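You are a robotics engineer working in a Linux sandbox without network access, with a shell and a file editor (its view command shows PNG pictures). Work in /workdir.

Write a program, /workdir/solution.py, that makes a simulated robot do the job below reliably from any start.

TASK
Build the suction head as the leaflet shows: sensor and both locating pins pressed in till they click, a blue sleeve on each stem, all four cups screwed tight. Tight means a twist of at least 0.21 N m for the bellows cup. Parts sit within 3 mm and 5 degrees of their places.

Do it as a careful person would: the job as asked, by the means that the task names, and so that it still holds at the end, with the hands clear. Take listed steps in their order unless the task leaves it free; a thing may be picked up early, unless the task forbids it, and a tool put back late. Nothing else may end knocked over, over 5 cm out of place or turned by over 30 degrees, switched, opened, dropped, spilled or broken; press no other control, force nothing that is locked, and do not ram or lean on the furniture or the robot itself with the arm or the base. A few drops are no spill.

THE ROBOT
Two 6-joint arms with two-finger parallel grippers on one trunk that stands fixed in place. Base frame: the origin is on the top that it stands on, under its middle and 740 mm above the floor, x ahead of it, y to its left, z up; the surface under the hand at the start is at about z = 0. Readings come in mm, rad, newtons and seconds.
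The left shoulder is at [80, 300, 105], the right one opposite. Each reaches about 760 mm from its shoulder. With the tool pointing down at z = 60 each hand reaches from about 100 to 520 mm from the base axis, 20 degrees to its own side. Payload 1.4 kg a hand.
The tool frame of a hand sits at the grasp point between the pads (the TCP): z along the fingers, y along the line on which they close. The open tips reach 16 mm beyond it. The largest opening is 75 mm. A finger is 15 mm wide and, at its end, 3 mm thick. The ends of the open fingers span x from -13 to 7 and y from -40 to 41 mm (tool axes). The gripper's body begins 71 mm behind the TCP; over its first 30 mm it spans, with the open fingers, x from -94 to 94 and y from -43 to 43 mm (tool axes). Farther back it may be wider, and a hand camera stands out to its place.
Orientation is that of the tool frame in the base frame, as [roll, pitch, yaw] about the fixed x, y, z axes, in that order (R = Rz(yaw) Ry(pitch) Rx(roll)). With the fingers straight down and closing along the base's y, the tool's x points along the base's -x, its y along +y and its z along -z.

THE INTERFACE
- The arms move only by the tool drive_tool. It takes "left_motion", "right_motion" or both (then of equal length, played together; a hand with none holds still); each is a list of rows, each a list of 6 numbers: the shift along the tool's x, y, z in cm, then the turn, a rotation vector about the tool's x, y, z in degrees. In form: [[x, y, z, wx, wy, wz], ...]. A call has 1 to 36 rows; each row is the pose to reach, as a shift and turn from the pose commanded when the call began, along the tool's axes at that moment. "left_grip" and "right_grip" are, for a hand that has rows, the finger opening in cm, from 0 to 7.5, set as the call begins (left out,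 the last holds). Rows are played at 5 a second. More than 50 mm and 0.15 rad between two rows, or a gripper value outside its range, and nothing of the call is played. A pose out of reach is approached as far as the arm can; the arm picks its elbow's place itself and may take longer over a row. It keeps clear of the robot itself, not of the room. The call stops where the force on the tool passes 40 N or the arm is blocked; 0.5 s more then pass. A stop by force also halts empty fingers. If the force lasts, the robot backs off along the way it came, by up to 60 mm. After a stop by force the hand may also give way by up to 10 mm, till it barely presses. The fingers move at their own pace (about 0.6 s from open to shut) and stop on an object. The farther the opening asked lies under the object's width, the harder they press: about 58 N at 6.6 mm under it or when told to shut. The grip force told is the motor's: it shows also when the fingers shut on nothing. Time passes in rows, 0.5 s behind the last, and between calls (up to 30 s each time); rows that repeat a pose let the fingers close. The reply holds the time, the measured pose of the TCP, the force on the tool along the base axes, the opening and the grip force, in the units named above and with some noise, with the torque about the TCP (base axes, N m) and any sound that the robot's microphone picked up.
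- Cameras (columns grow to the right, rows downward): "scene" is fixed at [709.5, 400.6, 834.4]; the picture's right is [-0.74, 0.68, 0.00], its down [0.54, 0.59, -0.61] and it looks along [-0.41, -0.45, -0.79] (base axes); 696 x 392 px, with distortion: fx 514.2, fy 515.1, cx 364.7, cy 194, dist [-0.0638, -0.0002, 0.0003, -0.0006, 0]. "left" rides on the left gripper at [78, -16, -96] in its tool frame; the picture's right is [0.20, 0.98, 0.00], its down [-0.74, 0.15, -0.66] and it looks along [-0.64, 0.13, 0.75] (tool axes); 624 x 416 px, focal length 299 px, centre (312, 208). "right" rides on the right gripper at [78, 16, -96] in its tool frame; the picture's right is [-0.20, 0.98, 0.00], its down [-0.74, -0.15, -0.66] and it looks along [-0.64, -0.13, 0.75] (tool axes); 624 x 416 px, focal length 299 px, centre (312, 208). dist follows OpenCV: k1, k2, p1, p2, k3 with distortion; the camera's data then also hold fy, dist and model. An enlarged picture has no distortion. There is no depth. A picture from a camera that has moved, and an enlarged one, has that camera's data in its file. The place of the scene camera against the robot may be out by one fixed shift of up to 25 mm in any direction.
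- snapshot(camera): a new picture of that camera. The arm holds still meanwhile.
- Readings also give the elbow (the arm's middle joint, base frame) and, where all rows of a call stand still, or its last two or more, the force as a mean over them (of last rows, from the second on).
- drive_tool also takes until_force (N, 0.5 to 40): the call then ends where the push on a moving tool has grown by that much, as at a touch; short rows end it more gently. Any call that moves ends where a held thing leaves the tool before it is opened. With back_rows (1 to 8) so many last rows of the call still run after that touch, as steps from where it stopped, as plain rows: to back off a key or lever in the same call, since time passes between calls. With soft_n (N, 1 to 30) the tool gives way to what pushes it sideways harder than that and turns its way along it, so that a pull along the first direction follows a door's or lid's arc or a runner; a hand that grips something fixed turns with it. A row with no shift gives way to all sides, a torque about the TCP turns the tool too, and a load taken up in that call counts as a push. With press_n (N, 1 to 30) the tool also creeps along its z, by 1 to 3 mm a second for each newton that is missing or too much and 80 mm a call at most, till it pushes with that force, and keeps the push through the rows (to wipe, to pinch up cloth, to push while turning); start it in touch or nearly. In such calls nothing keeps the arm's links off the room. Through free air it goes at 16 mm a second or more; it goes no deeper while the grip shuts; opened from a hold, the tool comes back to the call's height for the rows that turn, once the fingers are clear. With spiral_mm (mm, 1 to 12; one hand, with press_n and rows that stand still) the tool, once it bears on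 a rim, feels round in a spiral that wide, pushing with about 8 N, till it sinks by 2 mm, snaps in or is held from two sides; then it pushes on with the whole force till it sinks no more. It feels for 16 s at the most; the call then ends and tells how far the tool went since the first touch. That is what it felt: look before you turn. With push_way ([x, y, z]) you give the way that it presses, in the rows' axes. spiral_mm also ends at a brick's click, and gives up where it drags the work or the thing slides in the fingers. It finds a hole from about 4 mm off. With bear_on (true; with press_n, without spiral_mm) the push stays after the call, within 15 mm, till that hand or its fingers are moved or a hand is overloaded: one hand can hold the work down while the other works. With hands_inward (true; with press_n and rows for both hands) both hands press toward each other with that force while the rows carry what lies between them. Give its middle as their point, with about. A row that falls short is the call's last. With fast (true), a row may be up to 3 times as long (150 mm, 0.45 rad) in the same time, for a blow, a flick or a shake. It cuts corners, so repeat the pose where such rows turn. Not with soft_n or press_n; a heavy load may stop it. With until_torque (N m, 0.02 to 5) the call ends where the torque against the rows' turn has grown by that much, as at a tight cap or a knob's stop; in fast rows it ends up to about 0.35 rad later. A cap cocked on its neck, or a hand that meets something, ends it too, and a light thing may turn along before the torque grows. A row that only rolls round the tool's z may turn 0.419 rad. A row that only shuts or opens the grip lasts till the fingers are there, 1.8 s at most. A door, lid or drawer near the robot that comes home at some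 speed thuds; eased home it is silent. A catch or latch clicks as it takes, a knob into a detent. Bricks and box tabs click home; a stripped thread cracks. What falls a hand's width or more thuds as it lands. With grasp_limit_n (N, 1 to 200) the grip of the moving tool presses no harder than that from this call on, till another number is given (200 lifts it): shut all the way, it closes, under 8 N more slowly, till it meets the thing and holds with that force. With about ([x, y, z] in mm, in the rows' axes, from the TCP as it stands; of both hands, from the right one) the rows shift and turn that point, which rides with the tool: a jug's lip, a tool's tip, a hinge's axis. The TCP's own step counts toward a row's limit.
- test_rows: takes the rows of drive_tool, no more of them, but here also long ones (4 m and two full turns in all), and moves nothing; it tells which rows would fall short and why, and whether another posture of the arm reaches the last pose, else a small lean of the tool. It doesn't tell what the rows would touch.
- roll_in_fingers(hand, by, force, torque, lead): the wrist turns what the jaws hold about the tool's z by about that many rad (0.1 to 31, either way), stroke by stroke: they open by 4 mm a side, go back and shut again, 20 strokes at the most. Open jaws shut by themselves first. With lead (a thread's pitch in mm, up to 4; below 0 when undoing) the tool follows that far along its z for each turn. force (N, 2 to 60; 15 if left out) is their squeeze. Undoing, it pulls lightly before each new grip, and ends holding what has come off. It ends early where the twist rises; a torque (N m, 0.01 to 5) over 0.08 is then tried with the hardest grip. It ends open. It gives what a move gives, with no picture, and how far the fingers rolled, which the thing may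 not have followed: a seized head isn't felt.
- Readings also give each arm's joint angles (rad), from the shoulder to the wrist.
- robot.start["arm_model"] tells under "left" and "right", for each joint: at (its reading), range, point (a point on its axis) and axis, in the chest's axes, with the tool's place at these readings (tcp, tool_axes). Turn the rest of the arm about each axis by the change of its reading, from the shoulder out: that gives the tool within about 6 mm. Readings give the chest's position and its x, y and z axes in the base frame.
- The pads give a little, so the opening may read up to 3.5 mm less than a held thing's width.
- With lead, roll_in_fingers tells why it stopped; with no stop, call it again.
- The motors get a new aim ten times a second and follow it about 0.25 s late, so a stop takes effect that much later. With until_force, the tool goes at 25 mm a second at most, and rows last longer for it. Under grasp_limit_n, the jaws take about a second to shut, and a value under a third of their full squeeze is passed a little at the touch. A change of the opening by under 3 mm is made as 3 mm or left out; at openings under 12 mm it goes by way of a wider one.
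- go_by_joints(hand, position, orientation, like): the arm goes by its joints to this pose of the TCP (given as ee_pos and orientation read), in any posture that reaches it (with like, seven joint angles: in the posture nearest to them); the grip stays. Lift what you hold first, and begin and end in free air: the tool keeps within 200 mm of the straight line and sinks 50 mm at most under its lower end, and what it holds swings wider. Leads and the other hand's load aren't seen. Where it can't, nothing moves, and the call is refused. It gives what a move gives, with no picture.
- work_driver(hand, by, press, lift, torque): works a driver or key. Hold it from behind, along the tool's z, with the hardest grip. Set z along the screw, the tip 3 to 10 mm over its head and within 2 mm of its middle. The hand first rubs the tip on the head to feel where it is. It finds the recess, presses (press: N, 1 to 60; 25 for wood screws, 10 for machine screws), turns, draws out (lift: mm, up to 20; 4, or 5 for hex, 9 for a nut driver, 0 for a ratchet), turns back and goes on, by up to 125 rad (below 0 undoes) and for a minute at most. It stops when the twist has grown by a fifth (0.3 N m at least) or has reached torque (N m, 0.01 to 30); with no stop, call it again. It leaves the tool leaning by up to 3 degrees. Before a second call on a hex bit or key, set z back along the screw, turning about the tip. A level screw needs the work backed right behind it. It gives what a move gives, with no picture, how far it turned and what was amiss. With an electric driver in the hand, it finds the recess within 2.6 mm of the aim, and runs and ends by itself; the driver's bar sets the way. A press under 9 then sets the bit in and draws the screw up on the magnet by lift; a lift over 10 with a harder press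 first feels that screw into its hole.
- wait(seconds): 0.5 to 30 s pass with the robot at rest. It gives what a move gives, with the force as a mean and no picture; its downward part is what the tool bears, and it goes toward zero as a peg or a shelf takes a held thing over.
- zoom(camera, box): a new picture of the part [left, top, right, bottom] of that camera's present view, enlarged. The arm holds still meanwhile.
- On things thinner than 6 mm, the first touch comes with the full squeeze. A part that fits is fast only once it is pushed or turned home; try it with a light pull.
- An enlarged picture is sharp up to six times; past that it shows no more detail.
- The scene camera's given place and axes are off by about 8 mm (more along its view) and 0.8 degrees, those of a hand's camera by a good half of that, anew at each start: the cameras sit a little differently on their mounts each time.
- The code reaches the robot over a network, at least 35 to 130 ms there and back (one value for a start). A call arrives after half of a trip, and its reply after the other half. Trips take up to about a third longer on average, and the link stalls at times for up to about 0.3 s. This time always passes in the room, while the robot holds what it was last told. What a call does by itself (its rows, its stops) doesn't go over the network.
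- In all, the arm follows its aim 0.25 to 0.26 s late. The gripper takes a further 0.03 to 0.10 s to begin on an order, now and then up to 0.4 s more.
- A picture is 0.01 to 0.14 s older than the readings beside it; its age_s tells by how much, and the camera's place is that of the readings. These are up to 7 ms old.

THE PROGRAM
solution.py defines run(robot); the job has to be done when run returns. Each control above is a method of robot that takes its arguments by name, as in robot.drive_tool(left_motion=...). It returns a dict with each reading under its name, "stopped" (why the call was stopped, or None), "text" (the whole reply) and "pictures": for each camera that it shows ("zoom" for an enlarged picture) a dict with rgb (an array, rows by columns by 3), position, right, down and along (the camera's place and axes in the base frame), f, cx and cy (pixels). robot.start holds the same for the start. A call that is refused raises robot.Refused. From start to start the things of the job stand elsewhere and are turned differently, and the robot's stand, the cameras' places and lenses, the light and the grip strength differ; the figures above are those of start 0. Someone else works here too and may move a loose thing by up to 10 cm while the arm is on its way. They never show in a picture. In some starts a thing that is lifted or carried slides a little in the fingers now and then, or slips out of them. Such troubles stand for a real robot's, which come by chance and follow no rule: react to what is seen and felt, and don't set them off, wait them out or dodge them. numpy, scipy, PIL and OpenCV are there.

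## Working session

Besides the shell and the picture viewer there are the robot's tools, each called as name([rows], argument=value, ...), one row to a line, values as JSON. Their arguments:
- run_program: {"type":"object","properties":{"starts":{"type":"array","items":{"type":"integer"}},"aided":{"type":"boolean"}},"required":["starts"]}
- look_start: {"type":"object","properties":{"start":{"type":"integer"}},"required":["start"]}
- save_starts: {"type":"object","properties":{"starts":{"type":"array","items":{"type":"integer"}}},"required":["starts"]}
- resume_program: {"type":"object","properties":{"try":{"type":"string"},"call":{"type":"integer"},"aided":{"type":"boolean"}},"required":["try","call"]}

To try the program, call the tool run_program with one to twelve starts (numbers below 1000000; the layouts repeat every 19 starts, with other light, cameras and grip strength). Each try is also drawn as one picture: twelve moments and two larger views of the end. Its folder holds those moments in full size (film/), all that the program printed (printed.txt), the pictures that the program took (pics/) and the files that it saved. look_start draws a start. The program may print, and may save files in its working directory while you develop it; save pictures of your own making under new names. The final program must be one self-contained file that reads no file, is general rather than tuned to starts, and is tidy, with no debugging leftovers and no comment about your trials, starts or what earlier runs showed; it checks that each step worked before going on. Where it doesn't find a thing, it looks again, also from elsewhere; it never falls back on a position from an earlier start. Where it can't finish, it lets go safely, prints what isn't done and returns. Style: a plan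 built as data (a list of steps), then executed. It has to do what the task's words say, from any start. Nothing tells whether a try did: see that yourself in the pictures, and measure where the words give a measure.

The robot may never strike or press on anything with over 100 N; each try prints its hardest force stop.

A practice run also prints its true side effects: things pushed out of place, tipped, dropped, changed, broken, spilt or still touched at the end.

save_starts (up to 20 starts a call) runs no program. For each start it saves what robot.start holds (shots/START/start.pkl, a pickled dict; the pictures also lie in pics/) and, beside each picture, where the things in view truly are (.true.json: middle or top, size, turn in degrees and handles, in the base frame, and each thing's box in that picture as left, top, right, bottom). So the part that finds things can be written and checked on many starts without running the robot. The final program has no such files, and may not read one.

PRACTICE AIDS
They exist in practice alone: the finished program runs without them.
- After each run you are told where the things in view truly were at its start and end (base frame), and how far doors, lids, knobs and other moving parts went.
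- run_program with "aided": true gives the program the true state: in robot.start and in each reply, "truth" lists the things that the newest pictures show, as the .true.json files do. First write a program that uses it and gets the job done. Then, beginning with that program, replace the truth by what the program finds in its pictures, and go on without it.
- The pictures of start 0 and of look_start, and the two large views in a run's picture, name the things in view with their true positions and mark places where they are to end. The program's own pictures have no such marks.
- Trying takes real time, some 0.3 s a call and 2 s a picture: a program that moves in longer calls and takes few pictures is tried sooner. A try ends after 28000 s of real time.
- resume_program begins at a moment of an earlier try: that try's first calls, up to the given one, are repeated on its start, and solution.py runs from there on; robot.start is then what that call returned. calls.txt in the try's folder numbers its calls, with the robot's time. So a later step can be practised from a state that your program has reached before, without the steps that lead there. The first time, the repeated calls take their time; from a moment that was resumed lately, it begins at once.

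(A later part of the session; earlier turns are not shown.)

```bash
cd /workdir && cat src/e_reach.py src/f_bench.py
```

```text
# ---------------------------------------------------------------- the arms' geometry
# A posture is six angles: swing, shoulder, elbow, wrist pitch, wrist tilt, roll.

BASES = {"left": np.array([60.0, 300.0, 105.0]), "right": np.array([60.0, -300.0, 105.0])}
SHOULDER_OUT, UPPER_ARM, FOREARM, WRIST_DROP = 20.0, 264.0, np.array([245.0, 0, 60.0]), 74.0
WRIST_TO_TCP = np.array([44.0, 0, 166.3])
LOWEST = np.array([-2.5, -0.45, 0.75, -1.536, -1.5, -2.059])
HIGHEST = np.array([2.5, 2.059, 3.054, 1.536, 1.5, 2.059])
LEVERS = np.array([380.0, 380, 330, 240, 170, 110])
DOWN = np.diag([-1.0, 1, -1])


def turns(axis, angles):
    return Rotation.from_euler(axis, np.reshape(angles, (-1, 1))).as_matrix()


def links(hand, postures):
    """The shoulder, elbow and wrist points, the wrist's axes and the tool's pose for each posture."""
    q = np.atleast_2d(postures)
    swing = turns("z", q[:, 0])
    shoulder = BASES[hand] + swing[:, :, 0] * SHOULDER_OUT
    elbow = shoulder + (swing @ turns("y", q[:, 1]))[:, :, 2] * UPPER_ARM
    knuckle = elbow + swing @ turns("y", q[:, 1] + q[:, 2] - np.pi / 2) @ FOREARM
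    wrist_axes = swing @ turns("y", q[:, 1:4].sum(1) - np.pi)
    wrist = knuckle - wrist_axes[:, :, 2] * WRIST_DROP
    tool = np.tile(np.eye(4), (len(q), 1, 1))
    tool[:, :3, :3] = wrist_axes @ turns("x", q[:, 4]) @ turns("z", q[:, 5]) @ DOWN
    tool[:, :3, 3] = wrist + tool[:, :3, :3] @ WRIST_TO_TCP
    return shoulder, elbow, knuckle, wrist, wrist_axes, tool


def tool_of(hand, posture):
    return links(hand, posture)[-1][0]


def posture_of(hand, tool):
    """The posture that puts the tool there, or None; joint ends are not looked at."""
    wrist = tool[:3, 3] - tool[:3, :3] @ WRIST_TO_TCP - BASES[hand]
    swing = bearing(wrist)
    rest = turn("z", -swing) @ tool[:3, :3] @ DOWN
    pitch = np.arctan2(rest[0, 2], rest[2, 2])
    out = norm(wrist[:2]) - SHOULDER_OUT + WRIST_DROP * np.sin(pitch)
    high = wrist[2] + WRIST_DROP * np.cos(pitch)
    span = np.hypot(out, high)
    cosine = (UPPER_ARM ** 2 + span ** 2 - FOREARM @ FOREARM) / (2 * UPPER_ARM * span)
    if abs(cosine) >= 1:
        return None
    shoulder = np.arctan2(out, high) - np.arccos(cosine)
    elbow = (np.arctan2(out - UPPER_ARM * np.sin(shoulder), high - UPPER_ARM * np.cos(shoulder))
             + np.arctan2(FOREARM[2], FOREARM[0]) - shoulder)
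    return np.array([swing, shoulder, elbow, pitch + np.pi - shoulder - elbow,
                     -np.arcsin(rest[1, 2]), np.arctan2(rest[1, 0], rest[1, 1])])


def leeway(posture):
    """How far the posture is from the joints' ends; a nearly straight elbow counts as an end."""
    return min((posture - LOWEST).min(), (HIGHEST - posture).min())


def hand_axes(heading, lean=0.0):
    """Tool axes with the camera looking along the heading and the fingers leaning that way."""
    return turn("z", heading) @ turn("y", -lean) @ DOWN


def hand_balls(hand, opening):
    """Balls (x, y, z, radius) that fill the gripper and its camera, in the tool's frame."""
    balls = []
    for z, back, thick in [(14.5, -4, 3), (8, -10, 4), (1, -17, 5.5), (-7, -28, 6.5), (-16, -42, 9),
                           (-27, -60, 13), (-40, -86, 19), (-54, -84, 25)]:
        for x in np.linspace(back, 7 - thick / 2, 2 + int(-back / (thick + 3))):
            balls += [(x, side * (opening + thick) / 2, z, thick / 2) for side in (-1, 1)]
    wide = max(opening / 2 + 25, 43) - 16
    balls += [(x, y, -76, 19) for x in (-79, -55, -31, -7) for y in np.linspace(-wide, wide, 4)]
    balls += [(-44, 0, z, 35) for z in (-110, -140)] + [(-82, 0, -105, 18)]
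    camera = np.array([85, 17 if hand == "right" else -17, -104])
    balls += [(*(camera + k * (np.array([-15, 0, -125]) - camera)), 9) for k in (0.25, 0.5, 0.75)]
    return np.array(balls + [(*camera, 19)], float)


def arm_balls(hand, postures, carried):
    """Centres and radii of balls that fill the arm; those carried by the tool come first."""
    shoulder, elbow, knuckle, wrist, wrist_axes, tool = links(hand, postures)
    moved = np.einsum("nij,kj->nki", tool[:, :3, :3], carried[:, :3]) + tool[:, None, :3, 3]
    rest = [(wrist, 40), (wrist + 62 * wrist_axes[:, :, 0], 38)]
    rest += [(elbow + k * (knuckle - elbow), 48) for k in np.linspace(0, 1, 6)]
    rest += [(shoulder + k * (elbow - shoulder), 42) for k in (-0.3, 0, 0.2, 0.4, 0.6, 0.8)]
    centres = np.concatenate([moved, np.stack([c for c, _ in rest], 1)], 1)
    return centres, np.r_[carried[:, 3], [r for _, r in rest]]


class Obstacles:
    """What an arm has to keep off: convex blocks, upright posts and balls."""

    def __init__(self):
        self.blocks, self.posts, self.balls = [], [], np.zeros((0, 4))

    def add_block(self, place, faces):
        """Faces are (outward normal, distance from the origin) in the block's own frame."""
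        normals = np.array([n for n, _ in faces], float) @ place[:3, :3].T
        self.blocks.append((normals, np.array([d for _, d in faces]) + normals @ place[:3, 3]))

    def add_box(self, place, half_x, half_y, depth=99.0):
        """The place is that of the middle of its top."""
        self.add_block(place, [((1, 0, 0), half_x), ((-1, 0, 0), half_x), ((0, 1, 0), half_y),
                               ((0, -1, 0), half_y), (UP, 0), (-UP, depth)])

    def add_post(self, position, radius, top):
        self.posts.append((position[0], position[1], radius, top))

    def distance(self, points, reach=150.0):
        """The distance of each point from the nearest obstacle, up to the reach."""
        flat = points.reshape(-1, 3)
        least = np.full(len(flat), reach)
        low, high = flat.min(0) - reach, flat.max(0) + reach
        for normals, offsets in self.blocks:
            least = np.minimum(least, (flat @ normals.T - offsets).max(1))
        for x, y, radius, top in self.posts:
            if low[0] < x < high[0] and low[1] < y < high[1] and low[2] < top:
                aside, above = np.hypot(flat[:, 0] - x, flat[:, 1] - y) - radius, flat[:, 2] - top
                least = np.minimum(least, np.where((aside > 0) & (above > 0), np.hypot(aside, above),
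                                                   np.maximum(aside, above)))
        for ball in self.balls[((self.balls[:, :3] > low) & (self.balls[:, :3] < high)).all(1)]:
            least = np.minimum(least, norm(flat - ball[:3]) - ball[3])
        return least.reshape(points.shape[:-1])

    def clearance(self, arm, postures, carried, floor=0.0):
        """The least gap of the arm in each posture to the obstacles, the floor and itself.

        The fingertips may come close to the table itself.
        """
        centres, radii = arm.fill(postures, carried)
        moving, count = centres[:, :-6], len(carried)
        above = moving[..., 2] - floor + 12 * (radii[:-6] < 3.5) * (floor == 0)
        gaps = np.minimum(self.distance(moving, 100.0), above) - radii[:-6]
        bulky = np.flatnonzero(carried[:, 3] > 9)
        own = norm(centres[:, bulky, None] - centres[:, None, count + 8:]) - radii[bulky, None] - radii[-1]
        return np.minimum(gaps.min(1), own.min((1, 2)))


def travel(a, b):
    """About how far the hand goes between two postures."""
    return norm((np.asarray(a) - b) * LEVERS)


def between(a, b, step):
    return np.linspace(a, b, 2 + int(travel(a, b) / step))


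def find_way(clearance, start, goal, wanted=22.0):
    """Postures that lead from start to goal with a gap that grows to the wanted one, or None."""
    ends = np.minimum(clearance(np.array([start, goal])), wanted) - 1.5

    def is_free(postures):
        needed = np.minimum(ends[0] + 0.1 * travel(postures, start), ends[1] + 0.1 * travel(postures, goal))
        return clearance(postures) >= np.minimum(needed, wanted)

    if is_free(between(start, goal, 10)).all():
        return [start, goal]
    random = np.random.default_rng(0)
    for spread in (40, 80, 140, 220):
        share = np.clip(random.uniform(-0.3, 1.3, (300, 1)), 0, 1)
        scatter = random.normal(size=(300, 6)) * random.uniform(0.3, 1, (300, 1)) * [0.6, 1, 1, 0.7, 0.15, 0.5]
        nodes = np.clip(start + share * (goal - start) + scatter * spread / LEVERS, LOWEST + 0.06, HIGHEST - 0.06)
        nodes = np.vstack([start, goal, nodes[is_free(nodes)][:70]])
        cost, known = travel(nodes[:, None], nodes[None]) + 25.0, set()
        for _ in range(250):
            before = dijkstra(cost, indices=1, return_predecessors=True)[1]
            if before[0] < 0:
                break
            route = [0]
            while route[-1] != 1:
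                route.append(before[route[-1]])
            for a, b in zip(route, route[1:]):
                if (a, b) not in known and not is_free(between(nodes[a], nodes[b], 10)).all():
                    cost[a, b] = cost[b, a] = np.inf
                    break
                known.add((a, b))
            else:
                return list(nodes[route])
    return None


# ---------------------------------------------------------------- finding things on the bench

class Colours:
    """How much each pixel of a view looks like the mat and like the things on it, 0 to 1."""

    def __init__(self, view):
        self.view = view
        green, blue, light = view.ratio(1, 0), view.ratio(2, 1), np.log(view.smooth + 8)
        mat = (green > 0.2) & (blue < 0.25)
        mat = mat if mat.mean() > 0.01 else green >= np.median(green)
        green = green / max(np.median(green[mat]), 0.25)
        blue, light = blue - np.median(blue[mat]), light - np.median(light[mat], 0)
        self.blue = np.clip((blue - 0.12) / 0.15, 0, 1) * np.clip(light[..., 2] / 0.2 + 2.5, 0, 1)
        self.mat = np.clip((green - 0.3) / 0.3, 0, 1) * (1 - self.blue)
        self.orange = view.orange()
        plain = (1 - self.mat) * (1 - self.blue) * (1 - self.orange)
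        self.pale = plain * np.clip(light[..., 0] / 0.4 - 1, 0, 1)
        self.dark = plain * np.clip(-light[..., 1] / 0.3, 0, 1)

    def shown(self, feature):
        """The feature where nothing known stands in the way, else 0."""
        return feature * (self.view.blocked == 0)

    # A mark is (feature, points of a thing, weight): what the picture has to show at these points.

    def plate_marks(self):
        return [(self.shown(self.orange - self.pale - self.mat), patch(88, 54, PLATE_TOP, 13), 1.0),
                (self.shown(self.orange), patch(102, 68, PLATE_TOP - 6, 9, rim=True), -0.6)]

    def leaflet_marks(self):
        points = patch(200, 138, 0, 17) + (0, BOARD_HEIGHT / 2, 0)
        tint = sum(depth * ((np.abs(points[:, 0] - u) < width / 2) & (np.abs(points[:, 1] - v) < height / 2))
                   for u, v, width, height, depth in DRAWINGS)
        board, mat = apply(BOARD, points).round(3), self.shown(self.mat)
        return [(self.shown(self.orange), board, 6 * (tint - 0.25)), (mat, board, -2.0),
                (mat, patch(200, 0, 0, 20) + (0, -108, 0), 0.15)]

    def holder_marks(self):
        return [(self.shown(self.pale - self.mat), patch(76, 24, HOLDER_TOP, 9), 1.0),
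                (self.shown(self.pale - 0.3 * self.mat), patch(92, 40, HOLDER_TOP - 8, 9, rim=True), -0.8)]

    def part_marks(self, kind):
        if kind is SLEEVES:
            body = np.vstack([ring(7, z, 5)[0] for z in (3, 11, 20)])
            return [(self.shown(self.blue - self.mat), body, 1.0), (self.blue, ring(32, 11, 10)[0], -1.0)]
        body = np.vstack([ring(r, z, 6)[0] for r, z in ((8, 20), (8, 28), (11, 36), (4, 36))])
        around = np.vstack([ring(r, 22, 12)[0] for r in (36, 44)])
        return [(self.shown(self.dark - self.mat), body, 1.0), (0.3 * self.mat - 3 * self.dark, around, 1.0)]


def patch(half_x, half_y, z, step, rim=False):
    """Points that fill a level rectangle, or only its rim."""
    xs, ys = (np.linspace(-half, half, 1 + int(2 * half / step)) for half in (half_x, half_y))
    return np.array([(x, y, z) for x in xs for y in ys if not rim or abs(x) == half_x or abs(y) == half_y])


def placings(view, marks, middle, span, step, yaws):
    """A thing's scores at the flat poses round the middle, as [yaw, x, y], and the steps in x and y."""
    border = int(max(norm(points[:, :2]).max() for _, points, _ in marks) / step) + 1
    steps = np.arange(-int(span / step) - border, int(span / step) + border + 1) * step
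    ground = np.stack(np.meshgrid(middle[0] + steps, middle[1] + steps, 0, indexing="ij"), -1)[:, :, 0]
    size = len(steps) - 2 * border
    scores = np.zeros((len(yaws), size, size), np.float32)
    for feature, points, weight in marks:
        weights = np.broadcast_to(np.float32(weight / len(points)), len(points))
        for z in np.unique(points[:, 2]):
            level, chosen = view.read(feature, ground + UP * z), points[:, 2] == z
            for score, yaw in zip(scores, yaws):
                cells = np.rint(points[chosen] @ turn("z", yaw).T / step).astype(int) + border
                for (i, j, _), share in zip(cells, weights[chosen]):
                    score += share * level[i:i + size, j:j + size]
    return scores, steps[border:-border]


def best_placing(view, marks, middle, span, step, yaws):
    """The flat pose that scores best, refined on a finer grid, and its score."""
    for _ in range(2):
        scores, steps = placings(view, marks, middle, span, step, yaws)
        k, i, j = np.unravel_index(scores.argmax(), scores.shape)
        middle, yaw = (middle[0] + steps[i], middle[1] + steps[j]), yaws[k]
        span, step, yaws = 2 * step, step / 3, yaw + np.linspace(-6, 6, 9) * DEG
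    return flat_pose(*middle, yaw), float(scores.max())


def score_at(view, marks, place):
    return sum(np.mean(view.read(feature, apply(place, points)) * weight) for feature, points, weight in marks)


def peaks(view, marks, middle, span, least):
    """The places of a round thing that score above the least, with their scores, best first."""
    scores, steps = placings(view, marks, middle, span, 3.0, [0.0])
    scores, found = cv2.GaussianBlur(scores[0], (0, 0), 0.8), []
    while scores.max() > least:
        i, j = np.unravel_index(scores.argmax(), scores.shape)
        found.append((np.array([middle[0] + steps[i], middle[1] + steps[j], 0.0]), float(scores.max())))
        cv2.circle(scores, (int(j), int(i)), 8, 0.0, -1)
    return found


# ---------------------------------------------------------------- what is known of the bench

@dataclass(eq=False)
class Part:
    """A part that is not yet built in. It rests on the spot, which is off by up to doubt."""
    kind: Kind
    spot: np.ndarray
    doubt: float
    heading: float = 0.0
    tip: float = 0.0
    slot: float = None
    failures: int = 0
    barred: tuple = ()

    @property
    def place(self):
        return self.kind.resting(self.spot, self.heading, self.tip)

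    @property
    def middle(self):
        return apply(self.place, UP * self.kind.shape.height / 2)

    @property
    def top(self):
        return 2 * self.middle[2] - self.spot[2]

    @property
    def lying(self):
        return np.sin(self.tip) > 0.5

    def hull(self):
        return apply(self.place, self.kind.shape.hull())


class Bench:
    """The plate (the pose of its top), the leaflet, the holder and the parts, as last seen."""

    def __init__(self):
        self.plate = self.leaflet = self.holder = None
        self.parts, self.built, self.fallen = [], {}, []
        self.ground = [base[:2] for base in BASES.values()]
        self.doubt = 30.0

    def fixtures(self):
        """The turned things on the plate, in its frame."""
        return ([(STEM, pose((*seat, 0))) for seat in STEM_PLACES if (CUPS, seat) not in self.built]
                + [(kind.shape, pose((*seat, height))) for (kind, seat), height in self.built.items()])

    def screens(self, frame, without):
        """What may hide a part from a camera, as shapes with their poses in the frame."""
        body = [(PLATE_BLOCK, np.eye(4)), (FLANGE, pose(-UP * PLATE_TOP))]
        things = [(shape, self.plate @ place) for shape, place in body + self.fixtures()]
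        things += [(part.kind.shape, part.place) for part in self.parts if part not in without]
        return [(shape, inverse(frame) @ place) for shape, place in things if norm((place - frame)[:3, 3]) < 250]

    def set_holder(self, place, doubt):
        if self.holder is None:
            self.parts += [Part(PINS if slot else SENSORS, place[:3, 3], doubt, slot=slot) for slot in HOLDER_SLOTS]
        elif place[:3, 0] @ self.holder[:3, 0] < 0:
            place = place @ flat_pose(0, 0, np.pi)
        self.holder = place
        for part in self.parts:
            if part.slot is not None:
                part.spot, part.doubt = apply(place, (part.slot, 0, -HOLDER_DEPTH)), doubt

    def find_plate(self, view, colours):
        """Finds the plate and the leaflet in a view of the whole bench; tells whether it did."""
        place, score = best_placing(view, colours.plate_marks(), (300, 0), 450, 9, np.arange(0, 180, 6) * DEG)
        self.plate = shifted(place, UP * PLATE_TOP)
        self.block_plate(view)
        facing = [yaw for yaw in np.arange(0, 360, 6) * DEG
                  if (place - view.camera)[:3, 3] @ turn("z", yaw)[:, 1] > -100]
        self.leaflet, leaflet_score = best_placing(view, colours.leaflet_marks(), place[:2, 3], 450, 12, facing)
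        if self.plate[:3, 1] @ self.leaflet[:3, 1] < 0:
            self.plate = self.plate @ flat_pose(0, 0, np.pi)
        return score > 0.4 and leaflet_score > 0.2

    def block_plate(self, view):
        view.block(apply(self.plate, np.vstack([PLATE.corners, PLATE.corners - UP * 22])))
        for side in (-1, 1):
            view.block(apply(self.plate, FITTING * (side, 1, 1)))
        for shape, place in self.fixtures():
            view.block(apply(self.plate @ place, shape.hull()))

    def survey(self, view, doubt, wide=False):
        """Takes in what a view shows; only a wide one shows enough of the leaflet to place it."""
        colours = Colours(view)
        self.block_plate(view)
        if wide:
            self.leaflet = self.followed(view, colours.leaflet_marks(), self.leaflet, 12, 0.3, 0.03)
        view.block(apply(self.leaflet, LEAFLET_CORNERS * (1.04, 1.08, 1.02)))
        self.survey_holder(view, colours, doubt)
        self.block_parts(view, [part for part in self.parts if part.kind in (SENSORS, PINS) or part.tip])
        for kind, least in ((SLEEVES, 0.4), (CUPS, 0.7)):
            self.survey_parts(view, colours, kind, least, doubt)

    @staticmethod
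    def followed(view, marks, place, step, least, gain):
        """The place of a thing that may have been moved: a new one only if that fits plainly better."""
        yaws = bearing(place[:, 0]) + np.arange(-42, 43, 6) * DEG
        found, score = best_placing(view, marks, place[:2, 3], 130, step, yaws)
        return found if score > max(least, score_at(view, marks, place) + gain) else place

    def survey_holder(self, view, colours, doubt):
        marks = colours.holder_marks()
        if self.holder is None:
            place, score = best_placing(view, marks, self.plate[:2, 3], 450, 6, np.arange(0, 180, 7.5) * DEG)
            if score < 0.42:
                return
            self.set_holder(shifted(place, UP * HOLDER_TOP), doubt)
        known = flat_pose(*self.holder[:2, 3], bearing(self.holder[:, 0]))
        place = self.followed(view, marks, known, 6, 0.42, 0.15)
        if place is not known:
            self.set_holder(shifted(place, UP * HOLDER_TOP), doubt)
        view.block(apply(self.holder, HOLDER.hull() * 1.05))

    def block_parts(self, view, parts):
        for part in parts:
            view.block(apply(part.place, part.kind.shape.hull() * (1.4, 1.4, 1.05)))

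    def is_on_table(self, position):
        """Whether a loose part can stand there: ahead of the robot, beside its feet, and not far from the plate."""
        x, y, _ = apply(inverse(self.plate), position)
        on_foot = norm(position[:2]) < 58 or abs(position[0] - 60) < 44 and abs(abs(position[1]) - 300) < 108
        taken = [(self.plate, (50, 50)), (self.leaflet, (205, 90)), (self.holder, HOLDER.half + 6)]
        covered = any((np.abs(apply(inverse(at), position)[:2]) < half).all() for at, half in taken if at is not None)
        return position[0] > -60 and not on_foot and not covered and abs(x) < 480 and -340 < y < 300

    def survey_parts(self, view, colours, kind, least, doubt):
        eye, seen = view.camera[:3, 3], []
        for position, _ in peaks(view, colours.part_marks(kind), self.plate[:2, 3], 540, least):
            if eye[2] - kind.shape.height < 0.35 * norm(eye - position) or not self.is_on_table(position):
                continue
            known = [(norm((p.middle - position)[:2]), p) for p in self.parts if p.kind is kind and p not in seen]
            gap, part = min(known, key=lambda pair: pair[0], default=(np.inf, None))
            if gap > 32:
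                part = Part(kind, position, doubt)
                self.parts.append(part)
            elif not part.tip and (doubt < part.doubt or gap > 2.5 * doubt):
                part.spot, part.doubt = position, doubt
            seen.append(part)
        bare = colours.shown(colours.mat)
        self.parts = [p for p in self.parts if p.kind is not kind or p in seen
                      or view.read(bare, p.middle + patch(6, 6, 0, 4)).mean() < 0.85]

    def unknown_things(self, view):
        """Spots on the table and on the plate where the view shows something that is not known to be there."""
        colours = Colours(view)
        self.block_parts(view, self.parts)
        for shape, place in self.fixtures():
            view.block(apply(self.plate @ place, shape.hull() * (1.25, 1.25, 1.03)))
        top = apply(self.plate, PLATE.corners * 0.97)
        on_plate = colours.shown(1 - colours.orange) * view.covered_by(top)
        self.block_plate(view)
        view.block(apply(self.leaflet, LEAFLET_CORNERS * (1.02, 1.04, 1.02)))
        view.block(apply(self.holder, HOLDER.hull() * 1.05))
        found = []
        for level, odd, least in ((0.0, colours.shown(1 - colours.mat), 0.4), (PLATE_TOP, on_plate, 0.3)):
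            marks = [(odd, np.vstack([ring(r, level + 9, 4)[0] for r in (3, 7)]), 1.0), (odd, ring(42, level + 9, 10)[0], -1.5)]
            for spot, score in peaks(view, marks, self.plate[:2, 3], 120 if level else 540, least):
                inside = (np.abs(apply(inverse(self.plate), spot)[:2]) < PLATE.half).all()
                if inside if level else self.is_on_table(spot):
                    found.append((score, spot + UP * level))
        return [spot for _, spot in sorted(found, key=lambda pair: -pair[0])]

    def recognised(self, view, kind, spot, doubt):
        """The part of this kind that the view shows resting near the spot in whatever way, or None."""
        def tried(heading, tip):
            def place_of(x):
                return inverse(view.camera) @ kind.resting(spot + x[:3], heading + x[3], tip)

            shape = Group([(kind.shape, np.eye(4))], self.screens(kind.resting(spot, heading, tip), ()))
            turning = 0.11 if tip == np.pi / 2 else 1e-4
            fit = find_edges([view], shape, place_of, np.zeros(4), np.array([25, 25, 1, turning]),
                             grid((24, 1), (24, 1), 0, (turning, 0.1)), (6, 4, 3, 2), keep=1)
            tried.log.append((fit.share, fit.count, heading + fit.x[3], tip, shape, fit))  #DEV
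            return fit.share * (fit.count > 40), Part(kind, spot + fit.x[:3], doubt, heading + fit.x[3], tip)

        tried.log = []  #DEV
        ways = [(0.0, 0.0)] + [(0.0, np.pi)] * (kind is CUPS) + [(k * np.pi / 10, np.pi / 2) for k in range(20)]
        share, part = max((tried(*way) for way in ways), key=lambda pair: pair[0])
        tried.log.sort(key=lambda e: -e[0]); log('! recognised', kind.name, part.spot.round(), [(round(float(e[0]), 2), e[1], round(e[2] / DEG), round(e[3] / DEG)) for e in tried.log[:4]], show=([view], *tried.log[0][4:]))  #DEV
        return part if share > 0.5 else None

    def obstacles(self, without=None):
        """What the arms keep off, but for one part or what stands at one seat."""
        found = Obstacles()
        grow = self.doubt
        found.add_box(self.plate, PLATE.half[0] + grow, PLATE.half[1] + grow, 20)
        found.add_box(self.plate, FITTING[:, 0].max() + grow, 8 + grow, 20)
        found.add_post(self.plate[:3, 3], FLANGE.radius, FLANGE.height)
        for shape, place in self.fixtures():
            top = apply(self.plate @ place, UP * shape.height)
            if tuple(place[:2, 3]) != without:
                found.add_post(top, shape.radius + grow, top[2])
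        found.add_block(self.leaflet, [(normal, far + 8 + 0.6 * grow) for normal, far in LEAFLET_FACES])
        unseen = (inverse(self.plate) @ self.leaflet)[1, 3] + 100
        found.add_block(self.plate, [((0, -1, 0), -unseen)])
        found.add_block(self.plate, [((-1, 0, 0), -630)])
        if self.holder is not None:
            found.add_box(self.holder, *HOLDER.half)
        for part in self.parts:
            if part is not without:
                shape = part.kind.shape
                for height in np.linspace(3, shape.height - 3, 5) if part.lying else [0]:
                    found.add_post(apply(part.place, UP * height), shape.radius + part.doubt / 2, part.top)
        for base in BASES.values():
            found.add_box(pose((base[0], base[1], 50)), 48, 112)
        found.add_post((0, 0), 52, 55)
        found.add_post((0, 0), 46, 125)
        found.balls = MAST[:9]
        return found
```

```bash
cd /workdir && cat src/g_arm.py
```

```text
# ---------------------------------------------------------------- one arm

FRICTION = np.array([3.0, 10.5, 9.5, 6.0, 5.0, 6.5]) / 1000
STIFFNESS = np.array([80.0, 80.0, 80.0, 10.0, 10.0, 10.0])
OPEN = 75.0
# What calibration finds: the joints' offsets, the tool's residual pose, and how the whole arm is
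# shifted and turned about the place that its TCP has in the reference posture.
REFERENCE = np.array([0, 0.44, 1.35, 1.35, 0, 0])
FAULTS_EXPECTED = np.array([[0, 0.019, 0, 0, 0, 0], [0, 0, -3, 0, -0.007, 0], [0, 0, 1, -0.002, -0.02, 0]])
FAULTS_SPREAD = np.array([[0.007, 0.008, 0.01, 0.045, 0.04, 0.04], [0.6, 0.6, 1.2, 0.004, 0.004, 0.004],
                          [1.5, 1.5, 1.5, 0.005, 0.006, 0.006]])


def frames_for(hand, faults):
    """The poses that go before and behind the arm's ideal one to give the tool's true pose."""
    end = small_pose(faults[1])
    ideal, faulty = tool_of(hand, REFERENCE), tool_of(hand, REFERENCE + faults[0]) @ end
    return pose(ideal[:3, 3]) @ small_pose(faults[2]) @ pose(-faulty[:3, 3]), end


def way_up(height, slant):
    """A shift to this height, which goes aside by the slant for each of the first 30 mm."""
    return UP * height + np.multiply(slant, min(height, 30))


class Arm:
    """An arm with soft joints. Its postures and poses are true ones: readings plus calibration."""

    def __init__(self, robot, hand):
        self.robot, self.hand = robot, hand
        self.faults, self.sightings = FAULTS_EXPECTED, []
        self.stand, self.end = frames_for(hand, self.faults)
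        self.heard = ""
        self.take_readings(robot.start)
        self.aim, self.opening = self.read, OPEN
        self.told_mount = inverse(tool_of(hand, self.read)) @ View(robot.start["pictures"][hand]).told
        self.mount, self.mount_fits = self.told_mount, []
        self.held = self.grip = self.taken_with = None

    def take_readings(self, reply):
        axes = Rotation.from_euler("xyz", reply[self.hand + "_orientation"]).as_matrix()
        self.read = posture_of(self.hand, pose(reply[self.hand + "_ee_pos"], axes))
        self.width = reply[self.hand + "_width"]
        self.force = np.array(reply[self.hand + "_contact_force"])
        self.torque = np.array(reply[self.hand + "_wrist_torque"])
        self.heard += reply["text"].partition("heard")[2].split("\n")[0]

    @property
    def posture(self):
        return self.read + self.faults[0]

    @property
    def tool(self):
        return self.tool_in(self.posture)

    def tool_in(self, posture):
        return self.stand @ tool_of(self.hand, posture) @ self.end

    def posture_for(self, tool, tipping=0.0):
        """The posture for the tool's pose, tipped outward by up to so much if need be; or None."""
        axis = unit(np.cross(tool[:3, 3] - BASES[self.hand], UP))
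        for angle in np.arange(0, tipping + 1e-6, 2 * DEG):
            tipped = pose(tool[:3, 3], cv2.Rodrigues(axis * angle)[0] @ tool[:3, :3])
            posture = posture_of(self.hand, inverse(self.stand) @ tipped @ inverse(self.end))
            if posture is not None and leeway(posture - self.faults[0]) > 0.03:
                return posture
        return None

    def reach(self, tool):
        """The posture for a pose that has to be reached."""
        posture = self.posture_for(tool)
        if posture is None:
            raise Setback("a pose is out of reach")
        return posture

    def column(self, tool, heights, straight=0.0, slant=(0, 0, 0)):
        """Postures with the tool raised by these heights, unturned up to straight; or None."""
        postures = []
        for height in heights:
            postures.append(self.posture_for(shifted(tool, way_up(height, slant)), 0.5 * DEG * max(height - straight, 0)))
            if postures[-1] is None:
                return None
        return postures

    def carried(self, opening, kind=None, grip=None):
        """Balls that fill the hand and what it holds."""
        balls = hand_balls(self.hand, opening)
        if kind is not None:
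            radius = kind.shape.radius
            axis = np.linspace(0.7 * radius, kind.shape.height - 0.7 * radius, 4)[:, None] * UP
            balls = np.vstack([balls, np.c_[apply(grip, axis), np.full(4, radius)]])
        return np.c_[apply(self.end, balls[:, :3]), balls[:, 3]]

    def fill(self, postures, carried):
        """Centres and radii of the balls that fill the arm in each posture."""
        centres, radii = arm_balls(self.hand, postures, carried)
        return apply(self.stand, centres), radii

    def balls(self, posture=None):
        """Balls that fill the whole arm in a posture, or as it stands."""
        centres, radii = self.fill(self.posture if posture is None else posture, self.carried(self.width))
        return np.vstack([np.c_[centres[0], radii], [(*BASES[self.hand][:2], 30, 50)]])

    # -- moving

    def rows_to(self, aims):
        back = inverse(tool_of(self.hand, self.aim))
        return [(six_of(back @ tool_of(self.hand, aim)) / np.repeat([10, DEG], 3)).round(4).tolist() for aim in aims]

    def is_let_through(self, path):
        """Whether the robot, which keeps clear of its own body, would let the arm follow the postures."""
        lead_in = np.linspace(self.posture, path[0], 9)[1:]
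        text = self.robot.test_rows(**{self.hand + "_motion": self.rows_to([*lead_in, *path] - self.faults[0])})["text"]
        short = re.findall(r"\d+", text.partition("fall short:")[2].partition("(")[0])
        return all(int(row) <= len(lead_in) for row in short)

    def drive(self, aims, opening=None, **options):
        """Commands the joints through these readings, one row each."""
        while len(aims):
            rows = list(itertools.takewhile(lambda row: norm(row[3:]) < 160, self.rows_to(aims[:36])))
            order = {self.hand + "_motion": rows}
            if opening is not None:
                self.opening, order[self.hand + "_grip"], opening = opening, float(opening) / 10, None
            reply = self.robot.drive_tool(**order, **options)
            self.take_readings(reply)
            self.aim, aims = aims[len(rows) - 1], aims[len(rows):]
            if reply["stopped"]:
                self.aim = self.read + self.lead_for((0, 0, 0), -self.force, -self.torque)
                raise Stop(f"the {self.hand} arm stopped: {reply['stopped']}")

    def follow(self, path, step=24.0, opening=None, push=None, **options):
        """Leads the joints along the postures, each ahead by its friction.

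        A push is a further lead of the joints, built up on the way; with one, the hand may be held back.
        """
        start = before = turning = self.posture
        slack = np.clip(self.aim - self.read, -FRICTION, FRICTION)
        lead, aims, way = self.aim - self.read - slack, [], np.sign(slack)
        for goal in path:
            count = int(max(travel(before, goal) / step, np.abs(goal - before).sum() / 0.13)) + 1
            for posture in np.linspace(before, goal, count + 1)[1:]:
                moving = np.abs(posture - before) > 2e-5
                turning = np.where(moving & (np.sign(posture - before) != way), before, turning)
                way = np.where(moving, np.sign(posture - before), way)
                slack = np.clip(slack + 60 * (posture - before), -FRICTION, FRICTION)
                aims.append(posture - self.faults[0] + slack)
                before = posture
        aims = np.array(aims) + np.linspace(lead, np.zeros(6) if push is None else push, len(aims) + 1)[1:]
        aims = np.clip(aims, LOWEST + [0, 0, -0.05, 0.004, 0.004, 0.004], HIGHEST - 0.004)
        self.drive(self.in_rows(aims) + [aims[-1]], opening, **options)
        if push is None:
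            sliding = ((self.posture - turning) * way > 1e-3) & ((self.posture != start) | (turning != start))
            self.aim = self.read + np.where(sliding, way * FRICTION, np.clip(self.aim - self.read, -FRICTION, FRICTION))

    def in_rows(self, aims, step=45.0):
        """The aims, with more between them where one row would be too long."""
        rows = [self.aim]
        for aim in aims:
            change = six_of(inverse(tool_of(self.hand, rows[-1])) @ tool_of(self.hand, aim))
            count = int(max(norm(change[:3]) / step, norm(change[3:]) / 0.14)) + 1
            rows += list(np.linspace(rows[-1], aim, count + 1)[1:])
        return rows[1:]

    def relax(self):
        """Stops bearing on anything."""
        self.follow([self.posture])

    def set_fingers(self, opening):
        self.drive([self.aim] * 3, opening)
        if opening:
            self.aim = self.read + np.clip(self.aim - self.read, -FRICTION, FRICTION)

    @property
    def is_empty(self):
        return self.opening > 0 or self.width < 5

    def holds(self, kind):
        """Whether the fingers are shut on something as wide as a part of this kind."""
        return self.opening == 0 and abs(self.width + 1.4 - kind.width) < 2.2

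    def lead_for(self, point, force=(0, 0, 0), torque=(0, 0, 0)):
        """How far the joints have to be led to bear on a point of the tool with a force and a torque."""
        tool = self.tool

        def motion(posture):
            moved = self.tool_in(posture)
            return np.r_[apply(moved, point) / 1000, six_of(moved @ inverse(tool))[3:]]

        return np.r_[force, torque] @ jacobian(motion, self.posture)[1] / STIFFNESS

    def ease_onto(self, tool):
        """Comes down to the pose so that every joint arrives as it moves when the tool goes on down."""
        ends = self.column(tool, (0, 6))
        if ends is None:
            raise Setback("a pose is out of reach")
        goal, way = ends[0], ends[0] - ends[1]
        lead_in = np.where(way >= 0, 1, -1) * np.maximum(np.abs(way), 2.5 / LEVERS)
        self.follow([goal - lead_in, goal - 0.5 * lead_in], step=5)
        self.follow([goal], step=3)

    # -- looking

    def look(self, box=None):
        """The hand camera's picture, or an enlargement of a box of it."""
        view = View(picture_from(self.robot, self.hand, box))
        if box is None and len(self.mount_fits) < 3 and self.width > OPEN - 1:
            self.find_mount(view)
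        view.camera = self.tool @ self.mount
        for hull in Fingers(self.width).hulls():
            view.block(apply(self.tool, hull), view.f / 150)
        return view

    def find_mount(self, view):
        """Finds how the camera sits on the hand from where it shows the open fingers."""
        fit = find_edges([view], Fingers(OPEN), lambda x: inverse(self.told_mount @ small_pose(x)), np.zeros(6),
                         np.array([3, 3, 5, 0.006, 0.006, 0.006]), grid((9, 1), (9, 1), (12, 4), 0, 0, 0))
        if fit.share > 0.7:
            self.mount_fits.append(fit.x)
            self.mount = self.told_mount @ small_pose(np.median(self.mount_fits, 0))

    def calibrate(self, plate, spread):
        """Fits the arm's faults and the plate's place to all sightings of the plate; returns that place."""
        def misfit(x):
            stand, end = frames_for(self.hand, x[:18].reshape(3, 6))
            cameras = stand @ links(self.hand, reads + x[:6])[-1] @ end @ self.mount
            errors = inverse(plate @ flat_pose(*x[18:])) @ cameras @ seen
            gaps = np.c_[errors[:, :3, 3] / 0.6, Rotation.from_matrix(errors[:, :3, :3]).as_rotvec() / 0.004]
            return np.r_[(gaps / (1 + np.mean(gaps ** 2, 1, keepdims=True) / 4) ** 0.25).ravel(),
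                         (x - np.r_[FAULTS_EXPECTED.ravel(), 0, 0, 0]) / np.r_[FAULTS_SPREAD.ravel(), spread]]

        reads, seen = (np.array(column) for column in zip(*self.sightings))
        x = np.r_[self.faults.ravel(), 0, 0, 0]
        for _ in range(5):
            gaps, slope = jacobian(misfit, x, 1e-6)
            x = x - np.linalg.lstsq(slope, gaps, rcond=None)[0]
        self.faults = x[:18].reshape(3, 6)
        self.stand, self.end = frames_for(self.hand, self.faults)
        DUMP['sightings', self.hand] = (list(self.sightings), self.mount, plate @ flat_pose(*x[18:]))  #DEV
        return plate @ flat_pose(*x[18:])
```

```bash
cd /workdir && cat src/h_work.py
```

```text
# ---------------------------------------------------------------- the robot at the bench

FLOOR = 62.0
HOVER = 3.0
PLAY = 9.0
REGRIP_COST = 20.0
LEANS = np.array([0, 10, 20, 28, 36, 43, 48, -14, -26]) * DEG
GRIP_POINT = np.array([1.0, 0, 11.0])


def grip_for(kind, lean):
    """The pose in the tool's frame of a standing part that is taken with this lean."""
    axes = hand_axes(0, lean)
    return inverse(pose(UP * (kind.hold + 4 * abs(np.sin(lean))) - axes @ GRIP_POINT, axes))


def perch(swing):
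    """A high, drawn-in posture from which the hand camera overlooks the bench."""
    return np.array([swing, -0.1, 1.75, 1.3, 0, 0])


class Cell:
    """Both arms and the bench: getting about, looking round and measuring."""

    def __init__(self, robot):
        self.robot, self.bench = robot, Bench()
        self.arms = [Arm(robot, hand) for hand in BASES]
        self.homes = {arm: perch(arm.read[0]) for arm in self.arms}
        self.scene_fault = np.eye(4)
        self.busy = None

    # -- getting about

    def obstacles(self, arm, without=None):
        found = self.bench.obstacles(without)
        for other in self.arms:
            if other is not arm:
                balls = other.balls(self.homes[other] if other is self.busy else None)
                found.balls = np.vstack([found.balls, balls[balls[:, 3] > 9]])
        return found

    def load(self, arm):
        return arm.carried(max(arm.width, arm.opening), arm.held and arm.held.kind, arm.grip)

    def rise(self, arm, height=None):
        """Lifts the hand by the height, or until it and what it holds are over the things on the table."""
        if height is None:
            balls = self.load(arm)
            height = FLOOR + 12 - (apply(arm.tool @ inverse(arm.end), balls[:, :3])[:, 2] - balls[:, 3]).min()
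        heights = np.linspace(0, height, 2 + int(abs(height) / 8))[1:]
        while height > 1 and len(heights):
            path = arm.column(arm.tool, heights, straight=-8)
            if path is not None:
                return arm.follow(path, step=12)
            heights = heights[:-1]

    def go(self, arm, goal, opening=None):
        """Moves through free air."""
        if self.busy not in (None, arm):
            idle, self.busy = self.busy, None
            self.go(idle, self.homes[idle])
        self.busy = arm
        self.rise(arm)
        obstacles, balls = self.obstacles(arm), self.load(arm)
        if opening is not None and opening > arm.width:
            balls = np.vstack([balls, arm.carried(opening)])
        for wanted in (22, 10):
            way = find_way(lambda q: obstacles.clearance(arm, q, balls, FLOOR), arm.posture, goal, wanted)
            if way is not None:
                arm.follow(way[1:], opening=opening)
                break
        if way is None or norm((arm.tool - arm.tool_in(goal))[:3, 3]) > 25:
            raise Setback(f"the {arm.hand} arm finds no free way")

    def perches(self, arm):
        ahead = bearing(self.bench.plate[:3, 3] - BASES[arm.hand])
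        postures = [perch(np.clip(ahead + k * 0.62, -1.7, 1.7)) for k in (-2, -1, 0, 1, 2)]
        gaps = self.obstacles(arm).clearance(arm, np.array(postures), self.load(arm), FLOOR)
        return [posture for posture, gap in zip(postures, gaps) if gap > 25] or [self.homes[arm]]

    # -- looking round

    def block_robot(self, view, arms, grow):
        view.block_balls(MAST, grow - 10)
        for arm in self.arms:
            view.block(patch(38 + grow, 102 + grow, 0, 70) + BASES[arm.hand] * (1, 1, 0))
        for arm in arms:
            view.block_balls(arm.balls(), grow)

    def scene_view(self, box=None):
        view = View(picture_from(self.robot, "scene", box))
        view.camera = view.told @ self.scene_fault
        self.block_robot(view, self.arms, 5)
        return view

    def hand_view(self, arm, box=None):
        view = arm.look(box)
        self.block_robot(view, [other for other in self.arms if other is not arm], 8)
        return view

    def hand_views(self, arm, points, margin=12):
        """The hand camera's whole picture, and an enlargement of the part that shows the points."""
        whole = self.hand_view(arm)
        return [whole, self.hand_view(arm, whole.box_round(points, margin))]

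    def survey_from_above(self):
        view = self.scene_view()
        self.find_fallen(view, self.scene_view, 7.0)
        self.bench.survey(view, 7.0, wide=True)

    def survey_by_hand(self, arm, view):
        if arm.held:
            view.block(apply(arm.tool @ arm.grip, arm.held.kind.shape.hull() * 1.2))
        self.find_fallen(view, lambda box: self.hand_view(arm, box), 4.0)
        self.bench.survey(view, 5.0)

    def find_fallen(self, view, enlarge, doubt):
        """Has a closer look at whatever in the view may be a part that has fallen."""
        bench, blocked = self.bench, view.blocked.copy()
        for spot in bench.unknown_things(view)[:4] if bench.fallen else ():
            close = enlarge(view.box_round(spot + Slab(50, 50, -30, []).hull()))
            for kind in bench.fallen:
                part = bench.recognised(close, kind, spot, doubt)
                if part is not None:
                    bench.fallen.remove(kind)
                    bench.parts.append(part)
                    break
            if not bench.fallen:
                break
        view.blocked = blocked

    def search(self, wanted):
        """Looks over the bench from more and more places until wanted() gives something; returns that, or None."""
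        for arm in sorted(self.arms, key=lambda a: (not a.sightings, a is not self.busy)):
            with suppress(Setback):
                self.calibrate(arm)
                for posture in self.perches(arm) + self.plate_postures(arm, 3):
                    with suppress(Setback):
                        self.go(arm, posture, OPEN)
                    self.survey_from_above()
                    self.survey_by_hand(arm, self.hand_view(arm))
                    found = wanted()
                    if found:
                        return found
        return None

    def get_ready(self):
        """Finds the plate, calibrates the arm nearer to it and the scene camera, and surveys the bench."""
        for arm in self.arms * 2:
            view = self.scene_view()
            if self.bench.find_plate(view, Colours(view)):
                break
            arm.follow([self.homes[arm]])
        else:
            raise Setback("the plate and the leaflet are not to be seen")
        main, other = sorted(self.arms, key=lambda arm: norm(self.bench.plate[:3, 3] - BASES[arm.hand]))
        guess = self.bench.plate
        self.go(other, self.homes[other])
        self.calibrate(main)
        self.bench.doubt = 0.0
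        with suppress(Setback):
            self.step_aside(main)
        self.calibrate_scene_camera(guess)
        self.survey_from_above()

    def step_aside(self, arm):
        """Perches the arm where it hides least of the plate and its surroundings from the scene camera."""
        def hidden(posture):
            view = View(self.robot.start["pictures"]["scene"])
            view.block_balls(arm.balls(posture), 10)
            return sum(view.read(view.blocked, apply(self.bench.plate, points)).mean()
                       for points in (patch(100, 65, 0, 20), patch(350, 180, -40, 35)))

        self.go(arm, min(self.perches(arm), key=hidden))

    def calibrate_scene_camera(self, guess):
        """Finds the scene camera's true pose from the plate, which it had shown at the guess."""
        plate, whole = self.bench.plate, self.scene_view()
        close = self.scene_view(whole.box_round(apply(guess, PLATE.hull()), 8))
        x = np.r_[(plate - guess)[:3, 3] @ whole.told[:3, :3], 0, 0, 0]
        self.scene_fault, spread = small_pose(x), np.array([14, 14, 14, 0.008, 0.008, 0.008])

        def place_of(y):
            return inverse(whole.told @ small_pose(y)) @ plate

        x = fit_edges([whole], PLATE, place_of, x, np.zeros(6), spread, (3, 3, 2)).x
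        fit = fit_edges([close], PLATE, place_of, x, np.zeros(6), spread, (6, 4, 3, 2))
        log('scene', fit.x[:3], fit.x[3:] / DEG, fit.share)  #DEV
        if fit.share > 0.4:
            self.scene_fault = small_pose(fit.x)

    # -- measuring

    def plate_postures(self, arm, count):
        """Postures that show the plate and differ from each other as much as they can."""
        centre, postures = self.bench.plate[:3, 3], []
        ahead = bearing(centre - BASES[arm.hand])
        for heading, lean, back, height in itertools.product(
                ahead + np.arange(-90, 91, 30) * DEG, (0, 0.2, 0.4), (30, 90, 150, 220), (70, 105)):
            tool = pose(centre - turn("z", heading)[:, 0] * back + UP * height, hand_axes(heading, lean))
            seen, posture = unit(apply(inverse(tool @ arm.mount), centre)), arm.posture_for(tool)
            if posture is not None and leeway(posture) > 0.1 and abs(seen[0]) < 0.3 and -0.42 < seen[1] < -0.08:
                postures.append(posture)
        if not postures:
            raise Setback(f"the {arm.hand} hand cannot get a view of the plate")
        postures = np.array(postures)
        gaps = self.obstacles(arm).clearance(arm, postures, arm.carried(OPEN), FLOOR)
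        postures, chosen = postures[gaps >= min(15, np.median(gaps))], []
        away = -travel(postures, np.median(postures, 0))
        for _ in range(count):
            chosen.append(postures[away.argmax()])
            away = np.min([travel(postures, posture) for posture in chosen], 0)
        return chosen

    def calibrate(self, arm):
        """Shows the plate to the hand camera from several postures, unless that has been done."""
        for posture in self.plate_postures(arm, 12) if len(arm.sightings) < 3 else ():
            with suppress(Setback):
                self.go(arm, posture, OPEN)
                view = self.hand_view(arm)
                if arm.mount_fits:
                    self.sight_plate(arm, [view], rough=len(arm.sightings) < 3)
            if len(arm.sightings) >= 5:
                return
        if len(arm.sightings) < 3:
            raise Setback(f"the {arm.hand} hand's camera does not make out the plate")

    def sight_plate(self, arm, views, rough=False):
        """The plate's pose as these views show it, or None. It also goes into the arm's calibration."""
        expected = inverse(views[0].camera) @ self.bench.plate
        screens = [(arm.held.kind.shape, inverse(self.bench.plate) @ arm.tool @ arm.grip)] if arm.held else []
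        shape = Group([(PLATE, np.eye(4))] + self.bench.fixtures(), screens)
        x, spread = np.zeros(6), np.array([20, 20, 12, 0.05, 0.05, 0.06] if rough else [3, 3, 2, 0.01, 0.01, 0.01])

        def place_of(y):
            return expected @ small_pose(y)

        if rough:
            x = find_edges([views[0].coarse(views[0].orange(), 3)], PLATE, place_of, x, spread,
                           grid((45, 3), (45, 3), (14, 7), 0, 0, (0.12, 0.04)), (5, 4, 3, 2)).x
            fit = fit_edges(views[:1], shape, place_of, x, np.zeros(6), spread, (6, 4, 3, 2))
        else:
            fit = find_edges(views[:1], shape, place_of, x, spread, grid((6, 1), (6, 1), (3, 3), 0, 0, 0), (4, 3, 2), keep=2)
        fit = fit_edges(views, shape, place_of, fit.x, np.zeros(6), spread, (2, 1.5))
        log('  plate', fit.x[:3], fit.x[3:] / DEG, fit.share, fit.count, show=(views, shape, fit))  #DEV
        if fit.share < (0.7 if rough else 0.5) or fit.count < 60:
            return None
        seen = views[0].camera @ fit.place
        if not arm.held or len(arm.sightings) < 14:
            arm.sightings.append((arm.read, fit.place))
            alone = not any(other.sightings for other in self.arms if other is not arm)
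            found = arm.calibrate(self.bench.plate, (30, 30, 0.1) if alone else (1, 1, 0.004))
            self.bench.plate = found if alone else self.bench.plate
            for view in views:
                view.camera = arm.tool @ arm.mount
            seen = views[0].camera @ fit.place
        return seen

    def sight_holder(self, views, reach):
        """Measures where the holder stands; tells whether it was made out."""
        bench, camera = self.bench, views[0].camera
        expected = inverse(camera) @ shifted(bench.holder, UP * (HOLDER_TOP - bench.holder[2, 3]))
        stock = [part for part in bench.parts if part.slot is not None]
        group = Group([(HOLDER, np.eye(4))] + [(part.kind.shape, pose((part.slot, 0, -HOLDER_DEPTH))) for part in stock],
                      bench.screens(bench.holder, stock))
        fit = find_edges(views[:1], group, lambda x: expected @ flat_pose(x[0], x[1], x[3], x[2]), np.zeros(4),
                         np.array([reach, reach, 1.2, 0.08]), grid((reach, 1), (reach, 1), (3, 3), (0.004 * reach, 0.02)),
                         shows=lambda points: apply(camera, points)[:, 2] > 0)
        log('  holder', fit.x, fit.share, fit.count, show=(views, group, fit))  #DEV
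        if fit.share > 0.4:
            bench.set_holder(camera @ fit.place, 2.0)
        return fit.share > 0.4

    def sight_part(self, arm, part):
        """Measures where a loose part rests; tells whether it was made out."""
        def place_of(x):
            return inverse(views[0].camera) @ part.kind.resting(spot + x[:3], part.heading + x[3], part.tip)

        views, reach = self.hand_views(arm, part.hull(), 12 + 2 * part.doubt), 4 + 2.5 * part.doubt
        made_out = part.slot is None or self.sight_holder(views, reach)
        if made_out:
            shape = Group([(part.kind.shape, np.eye(4))], self.bench.screens(part.place, [part]))
            if part.slot is None:
                spot, low = np.r_[part.spot[:2], PLATE_TOP * (part.spot[2] > 30)], -9
                trials = grid((reach, 0.6), (reach, 0.6), (2, 2), (0.1 * part.lying, 0.05))
            else:
                spot, low, reach, trials = part.spot, HOLDER_TOP - 2, 1.0, grid(0, 0, 0, 0)
            fit = find_edges(views, shape, place_of, np.zeros(4), np.array([reach, reach, 0.6, 0.1 * part.lying + 1e-4]),
                             trials, shows=lambda points: apply(views[0].camera, points)[:, 2] > low)
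            log('  part', part.kind.name, part.spot, part.tip, fit.x, fit.share, fit.count, show=(views, shape, fit))  #DEV
            made_out = fit.share > 0.48 and fit.count > 30
        if made_out:
            part.spot, part.heading, part.doubt = spot + fit.x[:3], part.heading + fit.x[3], 1.0
        self.survey_by_hand(arm, views[0])
        return made_out

    def sight_grip(self, arm, views):
        """Measures how the part sits in the fingers."""
        def shows(points):
            x, y, z = apply(arm.mount, points).T
            return (np.abs(y) < arm.width / 2 - 1.5) | (z > Fingers.TIP + 2) | (z < -8)

        def place_of(x):
            return inverse(arm.mount) @ arm.taken_with @ hold @ small_pose(np.r_[x, 0]) @ inverse(hold)

        hold = pose(UP * arm.held.kind.hold)
        shape = Group([(arm.held.kind.shape, np.eye(4))], self.bench.screens(arm.tool @ arm.grip, ()))
        hidden = [view.blocked for view in views]
        for view in views:
            view.blocked = np.zeros_like(view.blocked)
        fit = find_edges(views[::-1], shape, place_of, np.zeros(5), np.array([0.6, 0.25, 0.6, 0.003, 0.005]),
                         grid((2, 0.5), 0, (2, 0.5), 0, 0), shows=shows, keep=2)
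        slid = find_edges(views[::-1], shape, place_of, np.zeros(5), np.array([5, 0.3, 8, 0.005, 0.08]),
                          grid((8, 0.7), 0, (16, 0.7), 0, (0.2, 0.04)), shows=shows, keep=4)
        for view, blocked in zip(views, hidden):
            view.blocked = blocked
        log('  grip', fit.x[:3], fit.x[3:] / DEG, fit.share, fit.count, '|', slid.x[:3], slid.x[3:] / DEG, slid.share, show=(views, shape, fit))  #DEV
        if slid.share > max(fit.share + 0.08, 0.5):
            log('! slid', slid.x[:3], slid.x[3:] / DEG, fit.share, slid.share, show=(views, shape, slid))  #DEV
            fit, arm.taken_with = slid, arm.mount @ slid.place
        if fit.share > 0.45:
            arm.grip = arm.mount @ fit.place
        return fit.share > 0.45
```

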